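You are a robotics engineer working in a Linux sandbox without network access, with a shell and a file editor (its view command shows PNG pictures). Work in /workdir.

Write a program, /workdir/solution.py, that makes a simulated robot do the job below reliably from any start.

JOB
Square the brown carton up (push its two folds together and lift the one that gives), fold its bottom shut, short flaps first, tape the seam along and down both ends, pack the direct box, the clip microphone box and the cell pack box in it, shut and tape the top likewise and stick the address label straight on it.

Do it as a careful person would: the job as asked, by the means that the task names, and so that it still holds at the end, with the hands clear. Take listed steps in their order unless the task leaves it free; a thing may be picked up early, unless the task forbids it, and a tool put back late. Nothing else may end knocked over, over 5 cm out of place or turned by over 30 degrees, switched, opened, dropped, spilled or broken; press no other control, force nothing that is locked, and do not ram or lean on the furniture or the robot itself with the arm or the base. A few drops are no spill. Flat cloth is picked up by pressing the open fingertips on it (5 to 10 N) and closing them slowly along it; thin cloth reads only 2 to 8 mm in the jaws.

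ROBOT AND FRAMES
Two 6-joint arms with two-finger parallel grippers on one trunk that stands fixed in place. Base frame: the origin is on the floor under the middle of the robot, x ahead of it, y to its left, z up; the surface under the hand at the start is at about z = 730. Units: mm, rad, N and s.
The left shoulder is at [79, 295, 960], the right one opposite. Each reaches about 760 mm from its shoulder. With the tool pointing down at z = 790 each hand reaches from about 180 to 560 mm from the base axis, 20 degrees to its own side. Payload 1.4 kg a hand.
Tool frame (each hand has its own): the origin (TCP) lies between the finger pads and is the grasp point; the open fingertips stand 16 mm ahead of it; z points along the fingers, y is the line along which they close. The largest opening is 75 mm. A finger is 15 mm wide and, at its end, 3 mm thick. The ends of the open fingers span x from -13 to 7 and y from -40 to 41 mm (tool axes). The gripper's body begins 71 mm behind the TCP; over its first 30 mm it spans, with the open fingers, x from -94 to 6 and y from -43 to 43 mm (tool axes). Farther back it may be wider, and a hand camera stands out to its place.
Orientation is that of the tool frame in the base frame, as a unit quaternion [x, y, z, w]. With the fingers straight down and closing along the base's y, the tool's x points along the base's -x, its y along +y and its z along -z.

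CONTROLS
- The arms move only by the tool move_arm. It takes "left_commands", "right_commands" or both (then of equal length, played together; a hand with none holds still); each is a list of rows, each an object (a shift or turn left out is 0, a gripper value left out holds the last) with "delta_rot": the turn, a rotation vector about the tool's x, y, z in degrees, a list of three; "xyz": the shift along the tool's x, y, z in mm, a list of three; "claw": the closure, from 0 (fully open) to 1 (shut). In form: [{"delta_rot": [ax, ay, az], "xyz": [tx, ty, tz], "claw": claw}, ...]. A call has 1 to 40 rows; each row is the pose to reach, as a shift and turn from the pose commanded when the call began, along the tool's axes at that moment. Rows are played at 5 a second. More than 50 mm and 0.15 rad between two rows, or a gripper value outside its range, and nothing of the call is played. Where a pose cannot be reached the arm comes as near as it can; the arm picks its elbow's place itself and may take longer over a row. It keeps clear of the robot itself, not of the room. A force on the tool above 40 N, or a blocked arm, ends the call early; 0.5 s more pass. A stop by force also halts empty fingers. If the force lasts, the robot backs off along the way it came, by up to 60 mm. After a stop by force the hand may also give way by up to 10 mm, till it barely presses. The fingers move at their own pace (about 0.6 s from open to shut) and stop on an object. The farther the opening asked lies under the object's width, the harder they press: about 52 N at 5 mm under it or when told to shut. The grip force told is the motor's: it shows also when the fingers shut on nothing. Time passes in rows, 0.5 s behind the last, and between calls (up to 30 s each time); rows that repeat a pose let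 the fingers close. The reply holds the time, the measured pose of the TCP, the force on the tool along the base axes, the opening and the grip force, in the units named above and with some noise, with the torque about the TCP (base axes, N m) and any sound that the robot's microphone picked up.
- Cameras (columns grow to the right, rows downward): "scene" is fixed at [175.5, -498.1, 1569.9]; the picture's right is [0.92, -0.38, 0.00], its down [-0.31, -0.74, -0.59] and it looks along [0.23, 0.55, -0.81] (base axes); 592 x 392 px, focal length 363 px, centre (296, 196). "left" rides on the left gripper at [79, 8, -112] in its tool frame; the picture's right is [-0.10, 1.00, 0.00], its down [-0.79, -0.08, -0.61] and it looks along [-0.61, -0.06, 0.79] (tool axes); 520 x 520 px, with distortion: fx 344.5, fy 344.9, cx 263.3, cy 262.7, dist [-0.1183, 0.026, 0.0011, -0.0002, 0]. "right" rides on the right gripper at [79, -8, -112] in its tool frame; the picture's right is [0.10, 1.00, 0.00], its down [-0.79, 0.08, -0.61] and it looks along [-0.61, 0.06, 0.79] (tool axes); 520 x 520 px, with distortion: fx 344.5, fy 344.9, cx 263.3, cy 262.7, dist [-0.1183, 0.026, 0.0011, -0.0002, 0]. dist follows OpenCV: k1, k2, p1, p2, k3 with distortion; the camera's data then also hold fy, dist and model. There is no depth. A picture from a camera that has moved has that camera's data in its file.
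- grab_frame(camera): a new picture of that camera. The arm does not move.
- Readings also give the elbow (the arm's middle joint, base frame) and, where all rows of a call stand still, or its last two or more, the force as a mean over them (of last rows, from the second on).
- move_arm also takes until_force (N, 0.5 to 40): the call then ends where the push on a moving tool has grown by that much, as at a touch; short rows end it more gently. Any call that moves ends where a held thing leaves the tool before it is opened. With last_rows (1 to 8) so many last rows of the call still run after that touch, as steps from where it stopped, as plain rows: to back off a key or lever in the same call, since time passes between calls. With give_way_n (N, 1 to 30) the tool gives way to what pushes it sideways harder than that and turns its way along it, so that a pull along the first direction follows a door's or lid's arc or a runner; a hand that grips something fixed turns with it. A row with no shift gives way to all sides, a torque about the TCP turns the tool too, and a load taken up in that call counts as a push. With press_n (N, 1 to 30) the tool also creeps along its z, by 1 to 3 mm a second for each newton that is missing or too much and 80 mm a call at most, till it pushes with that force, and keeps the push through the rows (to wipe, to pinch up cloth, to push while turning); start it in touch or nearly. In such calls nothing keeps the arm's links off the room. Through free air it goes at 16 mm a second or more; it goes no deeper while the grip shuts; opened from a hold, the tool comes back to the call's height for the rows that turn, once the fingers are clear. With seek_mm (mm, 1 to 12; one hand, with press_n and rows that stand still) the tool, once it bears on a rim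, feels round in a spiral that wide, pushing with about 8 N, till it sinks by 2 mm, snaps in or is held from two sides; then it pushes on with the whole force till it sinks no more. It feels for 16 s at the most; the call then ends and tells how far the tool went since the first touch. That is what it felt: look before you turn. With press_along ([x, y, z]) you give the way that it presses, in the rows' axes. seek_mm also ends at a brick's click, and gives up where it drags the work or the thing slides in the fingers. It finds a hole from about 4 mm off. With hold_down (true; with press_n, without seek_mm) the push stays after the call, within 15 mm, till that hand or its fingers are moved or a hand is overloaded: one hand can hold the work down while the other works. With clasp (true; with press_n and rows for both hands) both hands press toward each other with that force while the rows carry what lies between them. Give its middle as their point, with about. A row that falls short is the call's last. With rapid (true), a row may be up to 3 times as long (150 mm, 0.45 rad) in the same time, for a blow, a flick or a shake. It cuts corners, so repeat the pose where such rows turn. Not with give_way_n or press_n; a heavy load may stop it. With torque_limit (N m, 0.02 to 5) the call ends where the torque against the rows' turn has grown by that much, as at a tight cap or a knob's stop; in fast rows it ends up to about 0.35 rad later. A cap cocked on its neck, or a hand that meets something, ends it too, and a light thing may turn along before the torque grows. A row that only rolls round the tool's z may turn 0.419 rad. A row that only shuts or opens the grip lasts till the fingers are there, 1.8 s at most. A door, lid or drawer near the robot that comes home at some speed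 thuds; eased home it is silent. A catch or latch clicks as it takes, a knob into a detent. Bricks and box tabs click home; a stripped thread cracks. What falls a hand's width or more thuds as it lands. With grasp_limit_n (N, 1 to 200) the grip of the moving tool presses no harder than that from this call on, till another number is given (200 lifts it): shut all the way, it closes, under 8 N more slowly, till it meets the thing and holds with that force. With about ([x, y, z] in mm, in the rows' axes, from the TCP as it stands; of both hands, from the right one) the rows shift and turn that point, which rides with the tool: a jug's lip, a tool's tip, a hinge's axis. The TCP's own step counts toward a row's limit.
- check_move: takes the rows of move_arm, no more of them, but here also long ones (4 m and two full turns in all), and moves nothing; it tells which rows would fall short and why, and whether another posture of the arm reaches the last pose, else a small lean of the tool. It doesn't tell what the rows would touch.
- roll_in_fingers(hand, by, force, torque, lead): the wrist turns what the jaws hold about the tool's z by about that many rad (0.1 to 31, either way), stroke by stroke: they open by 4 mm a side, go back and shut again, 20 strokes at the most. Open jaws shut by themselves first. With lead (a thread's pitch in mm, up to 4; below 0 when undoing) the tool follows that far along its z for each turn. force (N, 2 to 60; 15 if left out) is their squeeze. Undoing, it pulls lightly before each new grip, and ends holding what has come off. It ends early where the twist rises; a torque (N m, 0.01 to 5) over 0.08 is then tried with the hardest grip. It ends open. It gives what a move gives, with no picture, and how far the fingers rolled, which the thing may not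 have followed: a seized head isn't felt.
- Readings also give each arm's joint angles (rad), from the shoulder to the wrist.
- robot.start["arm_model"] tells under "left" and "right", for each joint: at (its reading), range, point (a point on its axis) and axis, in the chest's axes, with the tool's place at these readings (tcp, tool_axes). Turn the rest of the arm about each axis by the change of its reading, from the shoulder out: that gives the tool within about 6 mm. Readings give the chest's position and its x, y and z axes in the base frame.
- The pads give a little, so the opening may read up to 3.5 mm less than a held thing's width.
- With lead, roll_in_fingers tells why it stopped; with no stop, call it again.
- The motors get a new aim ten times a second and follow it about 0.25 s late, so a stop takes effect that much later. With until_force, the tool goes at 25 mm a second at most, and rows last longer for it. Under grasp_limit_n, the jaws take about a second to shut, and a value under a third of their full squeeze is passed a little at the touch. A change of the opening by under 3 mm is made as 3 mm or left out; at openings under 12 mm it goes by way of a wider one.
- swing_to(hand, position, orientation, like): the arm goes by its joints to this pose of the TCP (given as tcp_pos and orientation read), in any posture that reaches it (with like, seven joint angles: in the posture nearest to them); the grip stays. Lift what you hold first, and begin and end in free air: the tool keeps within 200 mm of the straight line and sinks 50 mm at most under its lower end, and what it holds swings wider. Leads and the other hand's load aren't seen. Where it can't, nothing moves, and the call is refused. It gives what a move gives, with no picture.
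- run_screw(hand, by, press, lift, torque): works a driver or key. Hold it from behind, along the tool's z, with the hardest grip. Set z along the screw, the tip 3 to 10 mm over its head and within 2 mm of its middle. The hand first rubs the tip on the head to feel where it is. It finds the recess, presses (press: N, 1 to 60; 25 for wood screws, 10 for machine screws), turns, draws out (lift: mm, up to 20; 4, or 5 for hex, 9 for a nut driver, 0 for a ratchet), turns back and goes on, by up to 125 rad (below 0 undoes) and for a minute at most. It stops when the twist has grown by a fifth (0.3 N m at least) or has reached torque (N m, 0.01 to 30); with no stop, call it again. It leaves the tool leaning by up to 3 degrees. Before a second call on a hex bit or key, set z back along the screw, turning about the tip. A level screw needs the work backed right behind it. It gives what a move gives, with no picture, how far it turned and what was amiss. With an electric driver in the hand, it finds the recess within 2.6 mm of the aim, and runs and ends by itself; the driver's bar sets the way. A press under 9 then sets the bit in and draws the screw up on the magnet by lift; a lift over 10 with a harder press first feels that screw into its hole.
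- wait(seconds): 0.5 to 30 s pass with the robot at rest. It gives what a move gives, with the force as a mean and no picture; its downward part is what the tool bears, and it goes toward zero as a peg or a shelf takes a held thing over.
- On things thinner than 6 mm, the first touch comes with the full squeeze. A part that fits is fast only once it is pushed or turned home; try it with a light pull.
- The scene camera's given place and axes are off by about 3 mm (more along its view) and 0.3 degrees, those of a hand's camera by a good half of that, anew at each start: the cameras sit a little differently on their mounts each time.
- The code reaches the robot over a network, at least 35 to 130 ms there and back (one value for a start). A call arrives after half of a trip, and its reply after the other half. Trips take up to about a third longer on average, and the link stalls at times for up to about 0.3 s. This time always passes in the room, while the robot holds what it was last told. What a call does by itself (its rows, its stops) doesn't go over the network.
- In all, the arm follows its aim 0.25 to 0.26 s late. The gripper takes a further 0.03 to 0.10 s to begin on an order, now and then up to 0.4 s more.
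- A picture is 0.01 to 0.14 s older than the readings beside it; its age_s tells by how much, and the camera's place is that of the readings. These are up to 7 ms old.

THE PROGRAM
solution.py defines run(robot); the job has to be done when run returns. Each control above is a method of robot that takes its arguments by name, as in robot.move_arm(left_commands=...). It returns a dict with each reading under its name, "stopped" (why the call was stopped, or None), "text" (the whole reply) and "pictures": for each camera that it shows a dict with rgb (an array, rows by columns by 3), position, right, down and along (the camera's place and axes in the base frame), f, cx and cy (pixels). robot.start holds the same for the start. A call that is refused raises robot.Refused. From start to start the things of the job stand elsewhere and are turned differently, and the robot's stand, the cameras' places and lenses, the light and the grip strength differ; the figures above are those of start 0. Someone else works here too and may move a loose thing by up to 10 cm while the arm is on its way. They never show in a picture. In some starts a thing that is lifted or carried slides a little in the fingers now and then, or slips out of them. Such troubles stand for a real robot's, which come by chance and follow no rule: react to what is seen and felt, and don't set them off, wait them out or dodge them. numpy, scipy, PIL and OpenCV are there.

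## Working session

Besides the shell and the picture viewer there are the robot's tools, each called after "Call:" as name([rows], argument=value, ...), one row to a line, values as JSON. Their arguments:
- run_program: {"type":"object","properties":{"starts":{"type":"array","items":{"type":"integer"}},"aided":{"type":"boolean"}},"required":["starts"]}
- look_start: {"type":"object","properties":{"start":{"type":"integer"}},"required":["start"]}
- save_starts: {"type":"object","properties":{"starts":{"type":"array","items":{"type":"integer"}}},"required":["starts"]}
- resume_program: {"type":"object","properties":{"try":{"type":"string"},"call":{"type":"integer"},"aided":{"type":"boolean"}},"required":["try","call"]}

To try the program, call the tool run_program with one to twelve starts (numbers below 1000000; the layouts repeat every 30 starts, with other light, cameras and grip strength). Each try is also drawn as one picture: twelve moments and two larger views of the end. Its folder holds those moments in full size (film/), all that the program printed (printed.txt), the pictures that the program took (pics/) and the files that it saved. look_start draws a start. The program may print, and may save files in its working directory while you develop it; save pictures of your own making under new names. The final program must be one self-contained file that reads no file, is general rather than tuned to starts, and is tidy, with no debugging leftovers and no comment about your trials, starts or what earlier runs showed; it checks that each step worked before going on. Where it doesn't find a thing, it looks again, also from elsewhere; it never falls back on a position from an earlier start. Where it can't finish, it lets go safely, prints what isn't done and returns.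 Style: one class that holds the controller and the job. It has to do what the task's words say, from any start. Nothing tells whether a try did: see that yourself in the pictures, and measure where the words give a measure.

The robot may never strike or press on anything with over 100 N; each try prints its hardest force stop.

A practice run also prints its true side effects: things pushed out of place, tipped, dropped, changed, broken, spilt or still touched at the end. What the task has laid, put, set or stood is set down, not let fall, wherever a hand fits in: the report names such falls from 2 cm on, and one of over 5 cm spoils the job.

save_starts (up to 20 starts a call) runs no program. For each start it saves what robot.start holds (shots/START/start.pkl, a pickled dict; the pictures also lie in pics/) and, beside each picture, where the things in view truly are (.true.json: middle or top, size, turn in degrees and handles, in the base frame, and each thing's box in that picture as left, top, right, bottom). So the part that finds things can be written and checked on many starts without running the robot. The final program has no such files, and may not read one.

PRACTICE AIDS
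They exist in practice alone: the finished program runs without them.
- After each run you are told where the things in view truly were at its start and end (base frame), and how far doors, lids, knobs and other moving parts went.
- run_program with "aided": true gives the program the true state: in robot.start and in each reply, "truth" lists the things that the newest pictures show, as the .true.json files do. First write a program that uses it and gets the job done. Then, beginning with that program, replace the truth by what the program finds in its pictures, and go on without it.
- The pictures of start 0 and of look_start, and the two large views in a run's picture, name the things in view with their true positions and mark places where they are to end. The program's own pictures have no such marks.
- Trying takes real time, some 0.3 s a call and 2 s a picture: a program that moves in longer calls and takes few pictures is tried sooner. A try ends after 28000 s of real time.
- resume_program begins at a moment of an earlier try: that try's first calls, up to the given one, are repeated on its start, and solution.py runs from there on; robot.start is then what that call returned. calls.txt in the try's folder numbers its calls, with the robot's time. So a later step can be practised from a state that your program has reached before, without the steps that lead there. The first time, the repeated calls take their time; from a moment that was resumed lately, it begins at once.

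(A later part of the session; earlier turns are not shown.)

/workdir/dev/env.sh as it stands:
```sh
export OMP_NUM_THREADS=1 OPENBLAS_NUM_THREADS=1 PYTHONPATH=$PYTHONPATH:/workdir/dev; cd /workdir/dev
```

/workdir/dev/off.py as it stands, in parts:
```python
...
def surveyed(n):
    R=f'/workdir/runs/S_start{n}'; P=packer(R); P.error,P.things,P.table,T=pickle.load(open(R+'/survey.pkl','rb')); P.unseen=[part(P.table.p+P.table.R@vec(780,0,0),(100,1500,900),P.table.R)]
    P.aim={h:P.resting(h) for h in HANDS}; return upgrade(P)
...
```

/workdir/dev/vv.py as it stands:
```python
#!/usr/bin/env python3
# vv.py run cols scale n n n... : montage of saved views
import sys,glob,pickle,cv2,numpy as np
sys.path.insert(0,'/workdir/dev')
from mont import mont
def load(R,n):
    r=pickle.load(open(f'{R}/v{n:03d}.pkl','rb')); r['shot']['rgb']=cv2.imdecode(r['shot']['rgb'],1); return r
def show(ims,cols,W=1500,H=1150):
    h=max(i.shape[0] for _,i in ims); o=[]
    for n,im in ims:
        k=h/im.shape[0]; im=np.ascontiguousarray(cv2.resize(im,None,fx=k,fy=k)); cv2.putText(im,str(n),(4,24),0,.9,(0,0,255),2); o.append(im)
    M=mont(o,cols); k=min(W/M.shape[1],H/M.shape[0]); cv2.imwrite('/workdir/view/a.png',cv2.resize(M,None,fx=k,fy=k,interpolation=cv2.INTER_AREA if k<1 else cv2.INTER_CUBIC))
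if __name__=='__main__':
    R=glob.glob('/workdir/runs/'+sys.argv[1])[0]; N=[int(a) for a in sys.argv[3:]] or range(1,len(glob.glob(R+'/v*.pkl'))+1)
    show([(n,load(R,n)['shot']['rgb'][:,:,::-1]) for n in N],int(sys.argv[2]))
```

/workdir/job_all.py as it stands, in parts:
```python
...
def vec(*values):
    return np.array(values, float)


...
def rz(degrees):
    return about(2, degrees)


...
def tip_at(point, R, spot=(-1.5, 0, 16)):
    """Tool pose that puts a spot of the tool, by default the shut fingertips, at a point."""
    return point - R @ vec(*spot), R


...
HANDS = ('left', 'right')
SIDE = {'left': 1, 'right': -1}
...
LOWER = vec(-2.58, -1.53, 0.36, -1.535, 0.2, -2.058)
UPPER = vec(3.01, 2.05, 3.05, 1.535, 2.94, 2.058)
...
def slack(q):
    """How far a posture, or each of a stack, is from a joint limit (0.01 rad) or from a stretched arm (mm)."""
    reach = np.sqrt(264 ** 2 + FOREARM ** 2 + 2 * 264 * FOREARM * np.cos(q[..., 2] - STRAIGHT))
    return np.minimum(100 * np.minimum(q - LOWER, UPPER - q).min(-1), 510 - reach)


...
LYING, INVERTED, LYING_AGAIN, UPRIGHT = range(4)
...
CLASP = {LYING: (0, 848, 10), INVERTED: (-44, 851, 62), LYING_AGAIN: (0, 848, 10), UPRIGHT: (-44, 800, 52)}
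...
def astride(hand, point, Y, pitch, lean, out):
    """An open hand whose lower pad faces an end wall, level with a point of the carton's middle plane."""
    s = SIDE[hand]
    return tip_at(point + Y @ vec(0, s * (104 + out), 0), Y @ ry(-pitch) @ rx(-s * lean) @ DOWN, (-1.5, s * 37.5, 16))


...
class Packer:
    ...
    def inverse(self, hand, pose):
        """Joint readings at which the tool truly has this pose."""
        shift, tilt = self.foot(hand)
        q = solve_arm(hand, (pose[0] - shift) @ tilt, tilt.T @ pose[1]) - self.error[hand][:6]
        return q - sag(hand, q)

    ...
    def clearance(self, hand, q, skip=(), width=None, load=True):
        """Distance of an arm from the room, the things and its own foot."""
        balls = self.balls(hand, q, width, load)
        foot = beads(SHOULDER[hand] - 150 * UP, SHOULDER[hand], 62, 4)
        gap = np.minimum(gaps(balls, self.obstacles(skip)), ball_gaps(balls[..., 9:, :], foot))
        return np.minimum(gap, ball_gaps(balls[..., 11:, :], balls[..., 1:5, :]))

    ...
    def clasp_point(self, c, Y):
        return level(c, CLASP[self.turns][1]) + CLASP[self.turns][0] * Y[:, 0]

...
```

```bash
cd /workdir; sed -n 1,250p src/e_handling.py; cat src/g_tape.py
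```

```text
    # ------------------------------------------------------------------------------- taking and setting down

    def holding(self, hand, width):
        return abs(self.reply[hand + '_width'] - width) < 9 and self.reply[hand + '_gripper_force'] > 4

    def bearing_load(self, hand, pose, *loads):
        """The aim for a pose with the weight of what the hand holds, and further loads."""
        thing = self.load(hand)
        if thing:
            p, R = compose(pose, thing.grip)
            loads += ((p + R @ thing.balance, thing.weight * UP),)
        return self.pushing(hand, pose, *loads) if loads else pose

    def check_grip(self, hand):
        """Looks whether the hand's load has slid between the pads, and if so measures how it lies now."""
        thing = self.load(hand)
        if not self.holding(hand, thing.girth):
            raise RuntimeError(f'the {thing.name} has left the hand')
        views, old = [self.picture(hand)], copy.copy(thing)
        self.fit([thing], views, (12, 6, 4), spread=(8, 2, 3, 1, 4, 3))
        if thing.match < 0.5:
            p, R = self.pose(hand)
            swings = [turn(R[:, 1] * np.radians(angle)) for angle in (0, -20, 20, -45, 45)]
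            starts = [(p + swing @ (old.p + along * old.R[:, 0] - p), swing @ old.R)
                      for swing in swings for along in (0, -30, 30, 60, 90)]
            self.fit_best(thing, views + [self.picture('scene')], starts, spread=(20, 2, 12, 1, 10, 3))
        slid = np.linalg.norm(thing.p - old.p) > 4 or angle_between(thing.R, old.R) > 6
        if not slid or thing.match < 0.5 or thing.doubt > 12:
            thing.p, thing.R, thing.grip = old.p, old.R, old.grip

    def take(self, hand, name, grip, girth, force):
        """Takes a thing from the table with a grip given in its frame, and lifts it."""
        thing, opening = self.things[name], opening_for(name, girth)

        def at(up):
            return shifted(compose((thing.p, thing.R), grip), up * UP)

        self.approach(name, lambda: {hand: at(60)}, {hand: opening})
        self.move({hand: at(22)}, hold=1)
        self.move({hand: shifted(at(0), self.settle(hand, at(22)))}, step=10, hold=1)
        self.grip(hand, 0, grasp_limit_n=force)
        lifts = at(12), at(LIFT)
        thing.holder, thing.girth, thing.origin = hand, girth, (thing.p, thing.R)
        self.homes.setdefault(name, thing.origin)
        measured = compose(invert(self.pose(hand)), thing.origin)[0]
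        thing.grip = vec(measured[0], invert(grip)[0][1], measured[2]), invert(grip)[1]
        if not self.holding(hand, girth):
            raise RuntimeError(f'the fingers have missed the {name}')
        self.move({hand: [self.bearing_load(hand, pose) for pose in lifts]}, step=12, hold=2)
        self.check_grip(hand)
        if thing.grip[0][2] > measured[2] + 9:
            self.release(hand, thing.origin)
            raise RuntimeError(f'the {name} has slid in the fingers')
        return thing

    def over(self, hand, place, up):
        """The tool's pose with its load so high over a place."""
        return shifted(compose(place, invert(self.load(hand).grip)), up * UP)

    def drawn_in(self, hand, place):
        """A place for the hand's load, as much nearer to the shoulder as it takes to reach it."""
        inward = unit(level(SHOULDER[hand] - place[0], 0))
        places = [shifted(place, short * inward) for short in range(0, 121, 10)]
        return next((near for near in places
                     if all(slack(self.inverse(hand, self.over(hand, near, up))) > -8 for up in (0, 60))), place)

    def release(self, hand, place):
        """Lowers the hand's load onto the table, where it gets this pose, and leaves it."""
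        place = self.drawn_in(hand, place)
        thing, above = self.load(hand), self.over(hand, place, 60)
        self.move({hand: self.bearing_load(hand, self.over(hand, place, 12))}, step=15, hold=1)
        self.move({hand: self.over(hand, place, -1)}, step=5, hold=2)
        self.grip(hand, opening_for(thing.name, thing.girth))
        thing.holder, thing.p, thing.R = None, *place
        self.move({hand: above}, hold=1)
        self.glance(thing.name)

    def set_down(self, hand, place):
        self.travel(hand, self.bearing_load(hand, self.over(hand, self.drawn_in(hand, place), LIFT)), hold=2)
        self.check_grip(hand)
        self.release(hand, place)

    def grip_ease(self, hand, thing, grips, opening):
        """For each grip, how easily a hand gets to a thing with it and away again."""
        poses = [shifted(compose((thing.p, thing.R), grip), up * UP) for grip in grips for up in (0, 60)]
        flat = ('carton',) if self.things['carton'].shape[SHEAR] < 20 else ()
        ease = self.ease(hand, poses, opening, (thing.name, 'table', *flat))
        ground = [(p + hand_balls(hand, opening)[:12, :3] @ R.T)[:, 2].min() - TABLE - 20 for p, R in poses[::2]]
        return np.minimum(ease.reshape(-1, 2).min(1), ground)

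    # -------------------------------------------------------------------------------------- clearing the way

    def packing_pose(self, name, c, Y, up):
        """The left tool's pose, and the box's, with a box so high over its place in the upright carton."""
        (x, y), offset, lean = PACKING[name]
        box = self.things[name]
        tilt = rx(np.interp(up, (95, 185), (0, -12))) @ ry(np.interp(up, (14, 70, 185), (lean, lean, -12)))
        place = c + Y @ vec(x, y, box.parts[0].half[2] - 45 + up), Y @ tilt @ rz(90)
        return compose(place, box_grip(box, 180, 0, offset, 11)[0]), place

    def packing_grips(self, box):
        return [box_grip(box, yaw, 0, PACKING[box.name][1], 11)[0] for yaw in (180, 0)]

    @contextmanager
    def supposing(self, **changes):
        """Within this, the named things are thought replaced, or gone."""
        present = self.things
        self.things = {name: thing for name, thing in {**present, **changes}.items() if thing}
        try:
            yield
        finally:
            self.things = present

    def carton_for_packing(self):
        """The open carton where it is, or will be, while it is packed."""
        carton = self.things['carton']
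        if self.turns == UPRIGHT and carton.shape[TOP:TOP + 2].min() < -15:
            return carton
        return self.posed_carton(UPRIGHT, *self.stations['pack'], np.r_[90, [90] * 4, -40, -40, 0, 0])

    def readiness(self, box, direct=True):
        """How easily the left hand could take a box for packing; unless direct, any grip counts for a little."""
        opening = 2 * box.parts[0].half[1] + 20
        with self.supposing(carton=self.carton_for_packing()):
            ease = self.grip_ease('left', box, self.packing_grips(box), opening).max()
            if ease < 9 and not direct:
                grips = [box_grip(box, yaw, pitch, 0, 18)[0] for yaw in (0, 180) for pitch in (0, 24, 45)]
                ease = max(ease, min(self.grip_ease('left', box, grips, opening).max(), 9))
        return ease

    def transfer_plan(self, hand, box, places):
        """The best (worth, grip, girth, place) to take a box to one of some (worth, box) places with a hand."""
        yaws = range(0, 360, 90 if box.parts[0].half[0] < 32 else 180)
        grips = [box_grip(box, yaw, pitch, 0, 18) + (abs(pitch),)
                 for yaw in yaws for pitch in (0, 12, -12, 24, -24, 36, -36, 45, -45, 52, -52, 60, -60)]
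        opening = min(WIDEST, max(girth for _, girth, _ in grips) + 20)
        start = self.grip_ease(hand, box, [grip for grip, _, _ in grips], opening)
        usable = [k for k in np.argsort(-start)[:8] if start[k] > -1]
        plans = []
        for worth, place in places[:40] if usable else []:
            for spin in yaws if len(yaws) == 2 else (0, 180):
                turned = copy.copy(place)
                turned.R = place.R @ rz(spin)
                end = self.grip_ease(hand, turned, [grips[k][0] for k in usable], opening)
                plans += [(min(start[k], there, 12) + worth - 0.05 * grips[k][2], *grips[k][:2], (turned.p, turned.R))
                          for k, there in zip(usable, end) if there > -1]
        return max(plans, key=lambda plan: plan[0], default=None)

    def transfer(self, hand, name, plan):
        """Carries out a plan to move a box, and tells whether there was one."""
        if plan:
            self.take(hand, name, *plan[1:3], 25)
            self.set_down(hand, plan[3])
            if hand == 'right':
                self.rest(hand)
        return bool(plan)

    def parking_places(self, box, reserved, direct):
        """Places for a box that are out of the way and handy for packing, each with its worth, the best first."""
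        places = self.free_places(box, reserved, range(230, 680, 30), range(140, 520, 30), range(0, 180, 30))
        places = sorted(places, key=lambda place: 0.02 * place[1].p[0] - min(place[0], 20))[:220]
        places = [(min(room, self.readiness(moved, direct), 20), moved) for room, moved in places]
        return sorted(places, key=lambda place: -place[0] - 0.02 * place[1].p[1])

    def room_to_pack(self, box, others, reserved):
        """Balls that fill the room for the next box and the hand on it, from which the other boxes have to keep."""
        if min(self.room_for(box, reserved), self.readiness(box)) < 6:
            with self.supposing(**dict.fromkeys(others)):
                places = self.parking_places(box, reserved, True)[:30]
            box = max(places, default=(0, box), key=lambda place: place[0] + 0.2 * min(self.readiness(place[1]), 10))[1]
        grips, opening = self.packing_grips(box), 2 * box.parts[0].half[1] + 20
        with self.supposing(carton=self.carton_for_packing(), **dict.fromkeys(others)):
            p, R = compose((box.p, box.R), grips[self.grip_ease('left', box, grips, opening).argmax()])
        hand = hand_balls('left', opening)
        return np.vstack([np.c_[p + hand[:, :3] @ R.T, hand[:, 3]], self.load_balls(box, (box.p, box.R))])

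    def box_handiness(self, box):
        grips = [box_grip(box, yaw, pitch, 0, 18)[0] for yaw in range(0, 360, 90 if box.parts[0].half[0] < 32 else 180)
                 for pitch in (0, 24, 45)]
        return max(self.grip_ease(hand, box, grips, WIDEST).max() for hand in HANDS)

    def park(self, name, reserved, urgent, towed):
        """Moves a box if it should be and can be moved, and tells so; unless it is urgent, it may wait less handily."""
        box = self.things[name]
        state, places = min(self.room_for(box, reserved), self.readiness(box, urgent)), []
        if state > 5:
            return False
        for direct, least in [(True, state + 4)] if urgent else [(True, 5), (False, state + 4)]:
            places = [place for place in self.parking_places(box, reserved, direct) if place[0] > least]
            if self.transfer('left', name, self.transfer_plan('left', box, places)):
                return True
        if places and towed:
            return self.fetch_box(name)
        return bool(places) and self.transfer('right', name, self.relay_plan(box))

    def fetch_box(self, name):
        """Tows a box that no hand can grip to where one can, and tells whether it did."""
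        box = self.things[name]
        shift = self.fetching(box, self.box_handiness) if self.box_handiness(box) < 0 else None
        if shift is not None:
            self.tow(name, shift)
        return shift is not None

    def park_boxes(self):
        """Moves the boxes that are in the way to the left, and the next one to be packed to where it is handy."""
        first, *others = [name for name in BOXES if name not in self.packed]
        reserved = self.reserved(self.stations if self.turns != UPRIGHT else ['pack'])
        wider = np.vstack([reserved, self.room_to_pack(self.things[first], others, reserved)])
        for _ in range(4 + 3 * len(others)):
            names = sorted([first] + others, key=lambda name: -self.things[name].p[1])
            if not any(self.park(name, reserved if name == first else wider, name == first, towed)
                       for towed in (False, True) for name in names):
                return

    def relay_plan(self, box):
        """A plan for the right hand to bring a box to where the left one gets it well."""
        points = np.vstack([lattice(piece, 40) for piece in parts_of(self.things['carton'])])
        places = self.free_places(box, np.c_[points, np.full(len(points), 8)], range(280, 620, 40),
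                                  range(-160, 240, 40), range(0, 180, 45))
        grips = [box_grip(box, yaw, pitch, 0, 18)[0] for yaw in (0, 180) for pitch in (0, 24)]
        places = [(min(room, self.grip_ease('left', moved, grips, WIDEST).max(), 12) - 0.01 * moved.p[1], moved)
                  for room, moved in places if room > 5 and np.linalg.norm(moved.p - box.p) > 50]
        return self.transfer_plan('right', box, sorted([p for p in places if p[0] > 4], key=lambda place: -place[0]))

    def carrying(self, place):
        """The ease of the best grip for carrying the gun to a place, and that grip."""
        gun, there = self.things['gun'], copy.copy(self.things['gun'])
        there.p, there.R = place
        ease = np.minimum(self.grip_ease('right', gun, GUN_CARRY, 66), self.grip_ease('right', there, GUN_CARRY, 66))
        best = np.argmax(np.minimum(ease, 14) - 0.5 * np.arange(len(ease)))
        return ease[best], GUN_CARRY[best]

    def carry_gun(self, place):
        self.take('right', 'gun', self.carrying(place)[1], 22, 200)
        self.set_down('right', place)

    def gun_handiness(self, gun):
        return self.grip_ease('right', gun, GUN_CARRY, 66).max()

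    def fetch_gun(self):
        """Tows the gun to where the right hand can grip it."""
        self.homes.setdefault('gun', (self.things['gun'].p, self.things['gun'].R))
        shift = self.fetching(self.things['gun'], self.gun_handiness)
        if shift is None:
            raise RuntimeError('the gun cannot be gripped')
        self.tow('gun', shift)

    def ready_gun(self):
        """Turns the gun to where the right hand can take it for work, clear of the carton's stations."""

    # ----------------------------------------------------------------------------------------------- taping

    def gun_aim(self, y, z, raised, force=(0, 0)):
        """The right hand's aim for the roller at y and z from the middle of the carton's top, with a push."""
        (c, Y), gun = self.frame(), self.things['gun']
        pose = gun_at(c, Y, vec(2, y, z) + self.trim, raised)
        push = pose[0] + pose[1] @ ROLLER, Y @ vec(0, *force)
        return self.bearing_load('right', compose(pose, invert(gun.grip)), push)

    def roll(self, *stages):
        """Leads the roller from place to place, and trims its aim by what it misses where it does not press."""
        (c, Y), gun = self.frame(), self.things['gun']
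        for y, z, raised, *force in stages:
            self.move({'right': self.gun_aim(y, z, raised, force or (0, 0))}, step=8, hold=1)
            miss = vec(2, y, z + 54) - (gun.p + gun.R @ ROLLER - c) @ Y
            self.trim = self.trim + np.clip(0.6 * miss, -6, 6) * (vec(0, *(force or (0, 0))) == 0)

    def check_gun(self):
        """Makes sure that the gun has not slid far in the fingers."""
        self.check_grip('right')
        p, R = compose(self.things['gun'].grip, GUN_WORK)
        if np.linalg.norm(p) > 22 or angle_between(np.eye(3), R) > 14:
            raise RuntimeError('the gun has slid in the hand')

    def hold_flaps(self):
        """Presses both long flaps shut with the left hand."""
        pose, _, width = on_both_flaps(*self.frame(), 45, 25)
        self.approach('carton', lambda: {'left': on_both_flaps(*self.frame(), 45, 25)[0]}, {'left': width})
        way, widths = [], []
        for angle in np.linspace(45, 90, 10):
            pose, point, width = on_both_flaps(*self.frame(), angle)
            way.append(self.pushing('left', pose, (point, -np.interp(angle, (45, 90), (0, 10)) * UP)))
            widths.append(width)
        self.move({'left': way}, step=12, width={'left': widths}, hold=2)
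        self.set_flaps(self.open_end() + 2, 90)
        if (self.spot('left', (6, 0, 16)) - point)[2] > 9:
            raise RuntimeError('the long flaps do not shut')

    def pin_carton(self):
        """Presses the carton down with the left hand, in the way that leaves the gun the most room."""
        c, Y = self.frame()
        right = np.array([self.posture('right', self.gun_aim(y, z, 3)) for y, z in ((88, 12), (108, 14), (120, -12))])

        def room(way):
            q = np.array([self.inverse('left', over_the_gun(c, Y, up, *way)) for up in (2, 55)])
            gap = ball_gaps(self.balls('left', q), self.balls('right', right).reshape(-1, 4))
            return min(slack(q).min() + 5, self.leeway('left', q, right).min(), gap.min() - 10)

        way = max(itertools.product((8, -10), (-80, -65, -95), (-48, -70)), key=room)
        above, touch = over_the_gun(c, Y, 55, *way), over_the_gun(c, Y, 2, *way)
        self.travel('left', above)
        self.move({'left': shifted(touch, 6 * UP)})
        self.move({'left': self.pushing('left', touch, (touch[0] + 16 * touch[1][:, 2], -11 * UP))}, step=5, hold=1)
        return above

    def lay_tape(self):
        """Rolls the tape up the right wall, along the seam and down the left wall, and cuts it."""
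        Y, sounds = self.frame()[1], len(self.sounds)
        with self.keeping('left'):
            self.move({'right': self.gun_aim(-140, -50, 80)}, hold=2)
            self.check_gun()
            self.roll((-130, -50, 80), (-122, -50, 80), *[(-116, z, 80, 5, 0) for z in (-50, -25, -4)])
            if not self.heard('rip', sounds):
                raise RuntimeError('the tape does not take on the carton')
            self.roll((-116, -2, 80, 1, 0), (-116, 8, 80), (-106, 20, 80), (-86, 18, 76), (-86, 18, 76))
            self.check_gun()
            self.roll((-86, 12, 75, 1, -2), (-84, 12, 75, 1, -5), (-80, 12, 73, 1, -7), (-60, 12, 70, 1, -7),
                      (-40, 12, 70, 1, -7))
        with self.keeping('right'):
            self.move({'left': shifted(self.aimed('left'), Y @ vec(0, 15, 50))}, step=8)
            self.move({'left': shifted(self.aimed('left'), Y @ vec(0, 100, 30))})
            self.travel('left', self.resting('left'), 0)
            self.roll(*[(y, 12, np.interp(y, (-40, 75), (70, 3)), 1, -7) for y in (-10, 20, 50, 75, 88)])
            above = self.pin_carton()
            self.check_gun()
            self.roll((94, 13, 3, 1, 0), (108, 14, 3, 1, 0), (119, 6, 3), (120, -12, 3))
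            sounds = len(self.sounds)
            self.roll((116, -12, 3, -2, 0), *[(116, z, 3, -5, 0) for z in (-14, -25, -40, -55)], (119, -55, 3))
            laid = self.heard('rip', sounds)
            self.move({'left': above}, step=15)
            self.rest('left')
        for y in (126, 145, 170, 195, 220, 240, 260):
            if not self.heard('snap', sounds):
                self.roll((y, -55, np.interp(y, (120, 170), (10, 45))))
        if not (laid and self.heard('snap', sounds)):
            raise RuntimeError('the tape is not laid to its end and cut')

    def tape(self):
        """Tapes the folded end of the carton and puts the gun down again."""
        end = self.open_end()
        self.rest('left')
        self.look('gun')
        self.ready_gun()
        gun = self.take('right', 'gun', GUN_WORK, 22, 200)
        self.trim = np.zeros(3)
        self.travel('right', self.gun_aim(-190, -20, 75), hold=3)
        self.check_gun()
        with self.keeping('right'):
            self.hold_flaps()
        self.lay_tape()
        self.taped.append(end)
        self.set_flaps(end, 90)
        self.set_down('right', gun.origin)

    def shut(self):
        """Folds and tapes the end of the carton that points up, short flaps first."""
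        end = self.open_end()
        if end not in self.taped:
            if self.things['carton'].shape[end:end + 2].min() < 75:
                self.fold_short_flaps()
            self.bring('tape')
            if self.things['carton'].shape[end + 2:end + 4].min() < 40:
                self.fold_long_flaps()
            self.tape()
        bend = np.zeros(9)
        bend[end + 2:end + 4] = 10
        if self.look('carton', bend).shape[end + 2:end + 4].min() < 72:
            self.taped.remove(end)
            raise RuntimeError('the tape does not hold the flaps')
        self.set_flaps(end + 2, 90)
```

```bash
cd /workdir; sed -n 250,420p src/e_handling.py; cat src/a_pictures.py; cat dev/ed.py dev/t7.py
```

```text
        """Turns the gun to where the right hand can take it for work, clear of the carton's stations."""
        gun = self.things['gun']
        reserved = self.reserved(self.stations if self.things['carton'].shape[SHEAR] < 20 else ['tape'])

        def worth(room, placed):
            return min(room, self.grip_ease('right', placed, [GUN_WORK], 66)[0], 20)

        for _ in range(5):
            now = worth(self.room_for(gun, reserved), gun)
            if now > min(self.gun_worth - 6, 6):
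                return
            places = self.free_places(gun, reserved, range(300, 600, 30), range(-680, -330, 30), range(20, 120, 10))
            places = sorted([(worth(*place), place[1]) for place in places], key=lambda place: -place[0])[:60]
            self.gun_worth = places[0][0] if places else now
            places = [(min(value, self.carrying((placed.p, placed.R))[0] + 8), placed) for value, placed in places]
            value, best = max(places, default=(now, None),
                              key=lambda place: place[0] - 0.01 * np.linalg.norm(place[1].p - gun.p))
            if value > max(now, min(self.gun_worth - 6, 4)):
                self.carry_gun((best.p, best.R))
                self.rest('right')
                return
            if self.gun_worth > now + 6:
                self.fetch_gun()
        raise RuntimeError('there is no place for the gun')

    def return_gun(self):
        """Puts the gun back as it lay; where the grip does not reach that far, it is towed the last of the way."""
        p, R = self.homes['gun']
        places = [(p + short * unit(level(SHOULDER['right'] - p, 0)), R) for short in range(0, 161, 10)]
        for _ in range(7):
            gun = self.look('gun')
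            off, straight = np.linalg.norm(gun.p - p), angle_between(gun.R, R) < 15
            if straight and off < 25:
                return
            place = next((place for place in places if self.carrying(place)[0] > 0), None)
            if straight and off < (np.linalg.norm(place[0] - p) + 25 if place else 170):
                self.tow('gun', level(p - gun.p, 0))
            elif place:
                self.carry_gun(place)
            else:
                self.fetch_gun()
        raise RuntimeError('the gun is not back in its place')

    # ------------------------------------------------------------------------- sliding things under the fingertips

    def drag_way(self):
        """The poses through which the flat carton best gets past the other things to its squaring place."""
        (c, Y), (goal, heading) = self.frame(), self.stations['square']
        start, end = vec(*c[:2], 0), vec(*goal[:2], wrap(bearing(heading[:, 0]) - bearing(Y[:, 0])))
        rim = lattice(part((0, 0, 0), (121, 171, 0)), 30)
        rim = rim[(np.abs(rim[:, :2]) > (120, 170)).any(1)]
        obstacles, plans = self.obstacles(('table', 'carton')), []
        turning = [start[:2], (start + end)[:2] / 2]
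        turning += [end[:2] + by for by in itertools.product(range(-120, 61, 30), range(-90, 91, 45))]
        for place, shares in itertools.product(turning, ((0, 1), (0.5, 0.5))):
            stops = [start] + [vec(*place, share * end[2]) for share in shares] + [end]
            legs = [np.linalg.norm((b - a) * (1, 1, 3)) for a, b in zip(stops, stops[1:])]
            way = np.vstack([start] + [np.linspace(a, b, 1 + int(np.ceil(leg / 15)))[1:]
                                       for a, b, leg in zip(stops, stops[1:], legs)])
            middles, axes = np.c_[way[:, :2], np.full(len(way), TABLE + 10)], rz(way[:, 2]) @ Y
            rims = middles[:, None] + rim @ np.swapaxes(axes, 1, 2)
            room = np.minimum(gaps(np.concatenate([rims, 0 * rims[..., :1]], -1), obstacles),
                              self.on_table(middles[:, None]) - 60)
            plans.append((sum(legs) + (np.maximum(18 - room, 0) ** 2).sum() / 4, list(zip(middles, axes))))
        return min(plans, key=lambda plan: plan[0])[1]

    def drag_holds(self, way):
        """How easily the hands lead the flat carton along a way, and each one's spot on it, heading and roll."""
        Y, plans = way[len(way) // 2][1], []
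        for slant, shift in itertools.product((0, -20, 20, -40, 40), ((0, 0, 0), (-40, 0, 0), (0, 40, 0), (40, 0, 0))):
            holds, eases, postures = {}, [], {}
            for hand in HANDS:
                spot = np.clip((shift + rz(slant) @ vec(0, 90 * SIDE[hand], 0)) @ Y, (-100, -150, 0), (100, 150, 0))
                points = np.array([c + A @ spot for c, A in (way[0], way[len(way) // 2], way[-1])])
                points = np.vstack([points, points[::2] + 40 * UP])
                leans = list(itertools.product(-SIDE[hand] * vec(80, 60, 40, 20), (0, -40, 40)))
                poses = [on_top(point, *lean) for lean in leans for point in points]
                ease = self.ease(hand, poses, 0, ('table', 'carton'))
                ease = np.minimum(ease.reshape(len(leans), -1).min(1), 20) - 0.1 * np.arange(len(leans))
                holds[hand] = spot, *leans[ease.argmax()]
                postures[hand] = np.array([self.inverse(hand, on_top(point, *holds[hand][1:])) for point in points])
                eases += [ease.max(), self.on_table(points) - 10]
            if min(eases) > -10:
                eases.append(ball_gaps(*[self.balls(hand, postures[hand], 0) for hand in HANDS]).min() - 20)
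            plans.append((min(eases) - 0.05 * (abs(slant) + np.abs(shift).sum()), holds))
        return max(plans, key=lambda plan: plan[0])

    def drag(self, name, way, holds, force):
        """Presses fingertips on a thing and leads it along a way; a hold is a spot on it and the lean of the tool."""
        thing, last = self.things[name], len(way) - 1

        def aim(hand, k, push, up):
            point, before = (way[i][0] + way[i][1] @ holds[hand][0] for i in (k, max(k - 1, 0)))
            pull = 0.4 * (push + thing.weight) * (point - before) / max(np.linalg.norm(point - before), 2) * (push > 0)
            return self.pushing(hand, on_top(point + up * UP, *holds[hand][1:]), (point, pull - push * UP))

        def play(*stages, **options):
            self.move({hand: [aim(hand, *stage) for stage in stages] for hand in holds}, **options)

        self.gather({hand: aim(hand, 0, 0, 40) for hand in holds}, dict.fromkeys(holds, 0))
        before = points_of(thing)
        self.glance(name)
        if np.abs(points_of(thing) - before).mean() < 6:
            play((0, 0, 6), step=12)
            play((0, force, -1), step=4, hold=2)
            play(*[(k, force, -1) for k in range(len(way))], step=8, hold=2)
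            thing.p, thing.R = compose(way[last], compose(invert(way[0]), (thing.p, thing.R)))
            play((last, 0, 8), (last, 0, 40), step=12, hold=1)

    def towing(self, thing, shift):
        """How easily a hand slides a thing by a shift, the way of its top and that hand's hold."""
        behind_hub = thing.R @ GUN[0].centre - 26 * unit(shift)
        top = level(thing.p + behind_hub * (thing.name == 'gun'), points_of(thing)[:, 2].max())
        points, plans = [top, top + shift, top + 40 * UP, top + shift + 40 * UP], []
        for hand in HANDS:
            headings = bearing(top - SHOULDER[hand]) + vec(0, -20, 20)
            tilts = (38, 0), (46, 0), (54, 50), (54, -50), (62, 75), (62, -75)
            leans = [(heading, roll, lean) for lean, roll in tilts for heading in headings]
            ease = self.ease(hand, [on_top(point, *lean) for lean in leans for point in points], 0, [thing.name])
            ease = np.minimum(ease.reshape(len(leans), -1).min(1), 15) - 0.1 * np.arange(len(leans))
            plans.append((ease.max(), {hand: (np.zeros(3), *leans[ease.argmax()])}))
        ease, holds = max(plans, key=lambda plan: plan[0])
        return ease, [(top + share * shift, np.eye(3)) for share in np.linspace(0, 1, 6)], holds

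    def tow(self, name, shift):
        thing, before = self.things[name], self.things[name].p
        self.drag(name, *self.towing(thing, shift)[1:], 3 + 1.5 * thing.weight)
        if np.linalg.norm(self.seek(name).p - before) < 0.2 * np.linalg.norm(shift):
            raise RuntimeError(f'the {name} does not follow the fingertips')

    def fetching(self, thing, handiness):
        """The shift that makes a thing the most handy and by which it can be towed, if one does it any good."""
        points = np.vstack([lattice(piece, 30) for piece in parts_of(thing, hidden=True)])
        others, now, plans = self.obstacles(('table', thing.name)), handiness(thing), []

        def room(shift):
            return min(gaps(np.c_[points + shift, np.zeros(len(points))], others), self.on_table(points + shift) + 20)

        for length, angle in itertools.product((40, 80, 120), range(0, 360, 20)):
            moved, shift = copy.copy(thing), rz(angle) @ vec(length, 0, 0)
            moved.p = thing.p + shift
            if min(room(share * shift) for share in (0.3, 0.6, 1)) > min(room(0) - 1, 10):
                plans.append((min(handiness(moved), 14) - 0.02 * length, shift))
        plans = sorted([plan for plan in plans if plan[0] > now + 5], key=lambda plan: -plan[0])
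        return next((shift for _, shift in plans if self.towing(thing, shift)[0] > -3), None)

    def move_flat_carton(self):
        """Drags the flat carton till it lies well for squaring; short strokes go farther by the give of the arms."""
        wanted = min(self.comfort('square', *self.stations['square']) - 4, 10)
        for stroke in range(10):
            self.look('carton')
            way = self.drag_way()
            if len(way) < 2 or self.comfort('square', *self.frame()) > wanted - 0.7 * stroke:
                return
            length = np.linalg.norm(way[-1][0] - way[0][0]) + 1.6 * angle_between(way[-1][1], way[0][1])
            if length < 35:
                way.append(blend(way[0], way[-1], 1 + 8 / max(length, 8)))
            way = [pose for pose in way if angle_between(pose[1], way[0][1]) < 62]
            for count in (len(way), len(way) * 2 // 3, len(way) // 3):
                ease, holds = self.drag_holds(way[:max(count, 2)])
                if ease > 6:
                    break
            self.drag('carton', way[:max(count, 2)], holds, 3)
        raise RuntimeError('the flat carton does not come to its place')


# --------------------------------------------------------------------------------------------- pictures

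# Hue, its tolerance, and the least and most saturation of each colour.
COLOURS = {'brown': (32, 13, 0.19, 0.66), 'orange': (24, 11, 0.49, 2), 'purple': (265, 28, 0.17, 2),
           'green': (137, 40, 0.17, 2), 'blue': (215, 22, 0.3, 2)}


def ramp(x, middle, width):
    return np.clip((x - middle) / width + 0.5, 0, 1)


def project(view, points):
    local = (points - view.p) @ view.R
    return local[..., :2] / np.maximum(local[..., 2:], 1.0) * view.f + view.c


def sample(image, pixels):
    """Image values at pixel places of any shape; NaN outside."""
    flat = np.clip(pixels.reshape(-1, 2), -9, 9999).astype(np.float32)
    rows = np.resize(flat, (len(flat) // 512 + 1, 512, 2))
    values = cv2.remap(image, rows, None, cv2.INTER_LINEAR, borderValue=np.nan)
    return values.ravel()[:len(flat)].reshape(pixels.shape[:-1])


def paint(mask, view, points):
    """Fills the outline of some points; gives the indices of its corners, or none if it is behind the camera."""
    ahead = np.flatnonzero((points - view.p) @ view.R[:, 2] > 12)
    if len(ahead) < min(len(points), max(8, len(points) // 2)):
        return []
    pixels = project(view, points[ahead]).astype(np.float32)
    hull = cv2.convexHull(pixels, returnPoints=False)[:, 0]
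    cv2.fillConvexPoly(mask, (pixels[hull] * 8).round().astype(np.int32), 1, shift=3)
    return ahead[hull]


def tint(view, colour):
    """How much each pixel has a colour, from 0 to 1."""
    if colour not in view.tints:
        hue, saturation, value = cv2.split(view.hsv)
        if colour in COLOURS:
            middle, span, least, most = COLOURS[colour]
            share = (ramp(span, np.abs(wrap(hue - middle)), 0.4 * span) * ramp(saturation, least, 0.12)
                     * ramp(most, saturation, 0.12))
        elif colour == 'gun':
            share = np.maximum(tint(view, 'orange'), tint(view, 'blue'))
        elif colour == 'dark':
            share = ramp(0.56, value, 0.15) * ramp(0.4, saturation, 0.1)
        elif colour == 'pale':
            share = ramp(value, 0.6, 0.15) * ramp(0.17, saturation, 0.1)
        else:
            fine = np.abs(cv2.GaussianBlur(value, (0, 0), 0.8) - cv2.GaussianBlur(value, (0, 0), 2.5))
            share = ramp(cv2.blur(ramp(fine, 0.035, 0.03), (9, 9) if view.camera == 'scene' else (21, 21)), 0.2, 0.3)
        view.tints[colour] = (255 * share).round().astype(np.uint8)
    return view.tints[colour].astype(np.float32) / 255


def contrast(view, colour):
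    """A measure that falls evenly across the edges of a colour."""
    _, saturation, value = cv2.split(view.hsv)
    return -value if colour == 'dark' else -saturation if colour == 'pale' else saturation * np.sqrt(value)


def outline(view, thing, spacing=7):
    """Places on a thing's outline: two corners of the thing, the share between them, pixel and outward normal."""
    mask = np.zeros(view.hidden.shape, np.uint8)
    points, edges, first = [], [], 0
    for piece in parts_of(thing):
        points.append(corners(piece))
        hull = paint(mask, view, points[-1])
        edges += [(first + a, first + b) for a, b in zip(hull, np.roll(hull, -1))]
        first += len(points[-1])
    points = np.vstack(points)
    a, b = np.array(edges, int).reshape(-1, 2).T
    along = project(view, points[b]) - project(view, points[a])
    length = np.linalg.norm(along, axis=1)
    counts = np.where(length > 4, np.clip(length / spacing, 1, 80), 0).astype(int)
    edge = np.repeat(np.arange(len(a)), counts)
    share = ((np.arange(len(edge)) - (np.cumsum(counts) - counts)[edge] + 0.5) / counts[edge])[:, None]
    a, b, normal = a[edge], b[edge], along[edge, ::-1] * (1, -1) / length[edge, None]
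    pixel = project(view, points[a] * (1 - share) + points[b] * share)
    keep = sample(mask.astype(np.float32), pixel + 2 * normal) < 0.3
    return a[keep], b[keep], share[keep], pixel[keep], normal[keep]


def edge_offsets(share, level, pixel, normal, reach):
    """How far out along each normal a colour ends; NaN where it does not."""
    k = 2 + reach // 12
    offsets = np.arange(-reach - k, reach + k + 1)
    line = pixel[:, None] + offsets[:, None] * normal[:, None]
    means = np.lib.stride_tricks.sliding_window_view(sample(share, line), k, axis=1).mean(-1)
    drop = np.nan_to_num(means[:, :-k - 1] - means[:, k + 1:])
    best = (drop * (1 - 0.4 * (offsets[k:-k] / reach) ** 2)).argmax(1)
    rows = np.arange(len(pixel))
    near = np.nan_to_num(sample(level, line)[rows[:, None], best[:, None] + k + np.arange(-2, 3)])
    fall = np.maximum(-np.diff(near), 1e-6) ** 2
    found = offsets[best + k] + fall @ np.arange(-1.5, 2) / fall.sum(1) + 0.4
    return np.where(drop[rows, best] > 0.45, found, np.nan)
import glob
def sub(a,b,n=1):
    hits=[(f,open(f).read()) for f in sorted(glob.glob('/workdir/src/*.py'))]
    total=sum(s.count(a) for _,s in hits); assert total==n,(a[:70],total)
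    for f,s in hits:
        if a in s: open(f,'w').write(s.replace(a,b))
def method(name,new):
    """replace a whole method (or top-level function)"""
    import re
    for f in sorted(glob.glob('/workdir/src/*.py')):
        s=open(f).read(); m=re.search(r'^( *)def '+name+r'\(.*\n(?:(?:\1 +.*|)\n)*',s,re.M)
        if m:
            old=m.group(0); tail=old[len(old.rstrip('\n')):]
            open(f,'w').write(s[:m.start()]+(new.strip('\n')+tail if new else '')+s[m.end():]); return
    raise KeyError(name)
TROUBLES = 14
class Inj(Dbg):
    def follow(self, hand, way, width=None, hold=1):
        t = self.load(hand)
        if t and t.name == self.victim and 'pack_box' in [f.name for f in traceback.extract_stack()]:
            self.victim = None; prev = ([self.aim[hand]] + way)[-2]
            super().follow(hand, way[:-1] + [prev + self.frac * (way[-1] - prev)], width, hold)
            self.log('INJECT', t.name, f'{self.frac:.2f}', fmt(t.p)); self.grip(hand, t.girth + 14)
            raise RuntimeError('injected drop')
        return super().follow(hand, way, width, hold)
Dbg0, Dbg = Dbg, Inj
def run(robot):
    d = main(robot)
    rng = np.random.default_rng(int(robot.start['pictures']['scene']['rgb'].astype(int).sum()))
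    d.victim, d.frac = list(BOXES)[rng.integers(3)], rng.uniform(0.5, 1)
    try: d.work()
    except SystemExit: pass
    d.log('end', f'cpu{time.process_time():.0f}', {k: fmt(np.r_[v[0][:2], bearing(v[1][:, 0])]) for k, v in d.stations.items()})
    t = d.truth.get('address label'); print(t and {k: t.get(k) for k in ('centre', 'yaw', 'tilt', 'foot_top_z')})
```

```bash
cd /workdir; . dev/env.sh; cat > /tmp/p.py <<'E'
from off import *
P=surveyed(53)
for b in list(P.things):
    if b not in('carton',): del P.things[b]
for turns,x,y,a in ((UPRIGHT,407,18,-16),(UPRIGHT,381,43,-3),(UPRIGHT,392,-42,0),(UPRIGHT,392,-119,0),(UPRIGHT,407,-100,16),(UPRIGHT,400,40,16),(UPRIGHT,370,-40,0),(INVERTED,400,-119,10),(INVERTED,400,-119,-10)):
    P.turns=turns; Y=rz(a); pt=P.clasp_point(vec(x,y,0),Y)
    for h in HANDS:
        o=''
        for tw in (0,8,16,24):
            s=SIDE[h]; pose=astride(h,pt,Y,CLASP[turns][2],44,0); spot=(-1.5,s*37.5,16); pad=pose[0]+pose[1]@spot
            pose=tip_at(pad,rz(-s*tw)@pose[1],spot); q=P.inverse(h,pose); cam=pose[0]+pose[1]@vec(79,8*s,-112)
            m=np.minimum(q-LOWER,UPPER-q)
            o+=f' | tw{tw} cl{P.clearance(h,q,("carton",),75):.0f} sl{slack(q):.0f}(j{m.argmin()+1}) cam{cam[0]:.0f},{cam[2]:.0f}'
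        print(turns,x,y,a,h[0],o)
E
python3 /tmp/p.py
```

```text
3 407 18 -16 l  | tw0 cl51 sl49(j3) cam279,806 | tw8 cl51 sl38(j5) cam295,806 | tw16 cl51 sl30(j5) cam312,806 | tw24 cl51 sl25(j5) cam331,806
3 407 18 -16 r  | tw0 cl-13 sl20(j3) cam184,806 | tw8 cl-7 sl19(j3) cam190,806 | tw16 cl1 sl19(j3) cam198,806 | tw24 cl11 sl22(j3) cam209,806
3 381 43 -3 l  | tw0 cl11 sl14(j3) cam208,806 | tw8 cl23 sl22(j3) cam220,806 | tw16 cl37 sl32(j3) cam234,806 | tw24 cl51 sl32(j5) cam250,806
3 381 43 -3 r  | tw0 cl-7 sl20(j3) cam190,806 | tw8 cl3 sl22(j3) cam200,806 | tw16 cl15 sl25(j3) cam212,806 | tw24 cl30 sl31(j3) cam227,806
3 392 -42 0 l  | tw0 cl13 sl29(j3) cam210,806 | tw8 cl23 sl31(j3) cam221,806 | tw16 cl37 sl36(j3) cam234,806 | tw24 cl51 sl43(j3) cam249,806
3 392 -42 0 r  | tw0 cl13 sl11(j3) cam210,806 | tw8 cl23 sl17(j3) cam221,806 | tw16 cl37 sl26(j3) cam234,806 | tw24 cl50 sl35(j5) cam249,806
3 392 -119 0 l  | tw0 cl13 sl50(j3) cam210,806 | tw8 cl23 sl50(j3) cam221,806 | tw16 cl37 sl53(j3) cam234,806 | tw24 cl51 sl58(j3) cam249,806
3 392 -119 0 r  | tw0 cl13 sl13(j3) cam210,806 | tw8 cl23 sl25(j3) cam221,806 | tw16 cl37 sl27(j5) cam234,806 | tw24 cl50 sl24(j5) cam249,806
3 407 -100 16 l  | tw0 cl-13 sl50(j3) cam184,806 | tw8 cl-7 sl47(j3) cam190,806 | tw16 cl1 sl46(j3) cam198,806 | tw24 cl11 sl46(j3) cam209,806
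3 407 -100 16 r  | tw0 cl50 sl30(j5) cam279,806 | tw8 cl50 sl25(j5) cam295,806 | tw16 cl50 sl24(j5) cam312,806 | tw24 cl50 sl26(j5) cam331,806
3 400 40 16 l  | tw0 cl-20 sl6(j3) cam177,806 | tw8 cl-14 sl7(j3) cam183,806 | tw16 cl-6 sl9(j3) cam191,806 | tw24 cl4 sl14(j3) cam202,806
3 400 40 16 r  | tw0 cl50 sl46(j3) cam272,806 | tw8 cl50 sl51(j5) cam288,806 | tw16 cl50 sl39(j5) cam305,806 | tw24 cl50 sl29(j5) cam324,806
3 370 -40 0 l  | tw0 cl-9 sl21(j3) cam188,806 | tw8 cl1 sl23(j3) cam199,806 | tw16 cl15 sl28(j3) cam212,806 | tw24 cl30 sl34(j3) cam227,806
3 370 -40 0 r  | tw0 cl-9 sl3(j3) cam188,806 | tw8 cl1 sl9(j3) cam199,806 | tw16 cl15 sl17(j3) cam212,806 | tw24 cl30 sl28(j3) cam227,806
1 400 -119 10 l  | tw0 cl-5 sl49(j3) cam192,833 | tw8 cl2 sl45(j3) cam199,833 | tw16 cl12 sl43(j3) cam209,833 | tw24 cl25 sl43(j3) cam222,833
1 400 -119 10 r  | tw0 cl50 sl25(j5) cam251,833 | tw8 cl50 sl16(j5) cam265,833 | tw16 cl50 sl12(j5) cam281,833 | tw24 cl50 sl15(j5) cam299,833
1 400 -119 -10 l  | tw0 cl51 sl49(j3) cam251,833 | tw8 cl51 sl52(j3) cam265,833 | tw16 cl51 sl57(j3) cam281,833 | tw24 cl51 sl52(j5) cam299,833
1 400 -119 -10 r  | tw0 cl-19 sl-8(j3) cam192,833 | tw8 cl-3 sl-2(j3) cam199,833 | tw16 cl12 sl8(j3) cam209,833 | tw24 cl25 sl22(j5) cam222,833
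```

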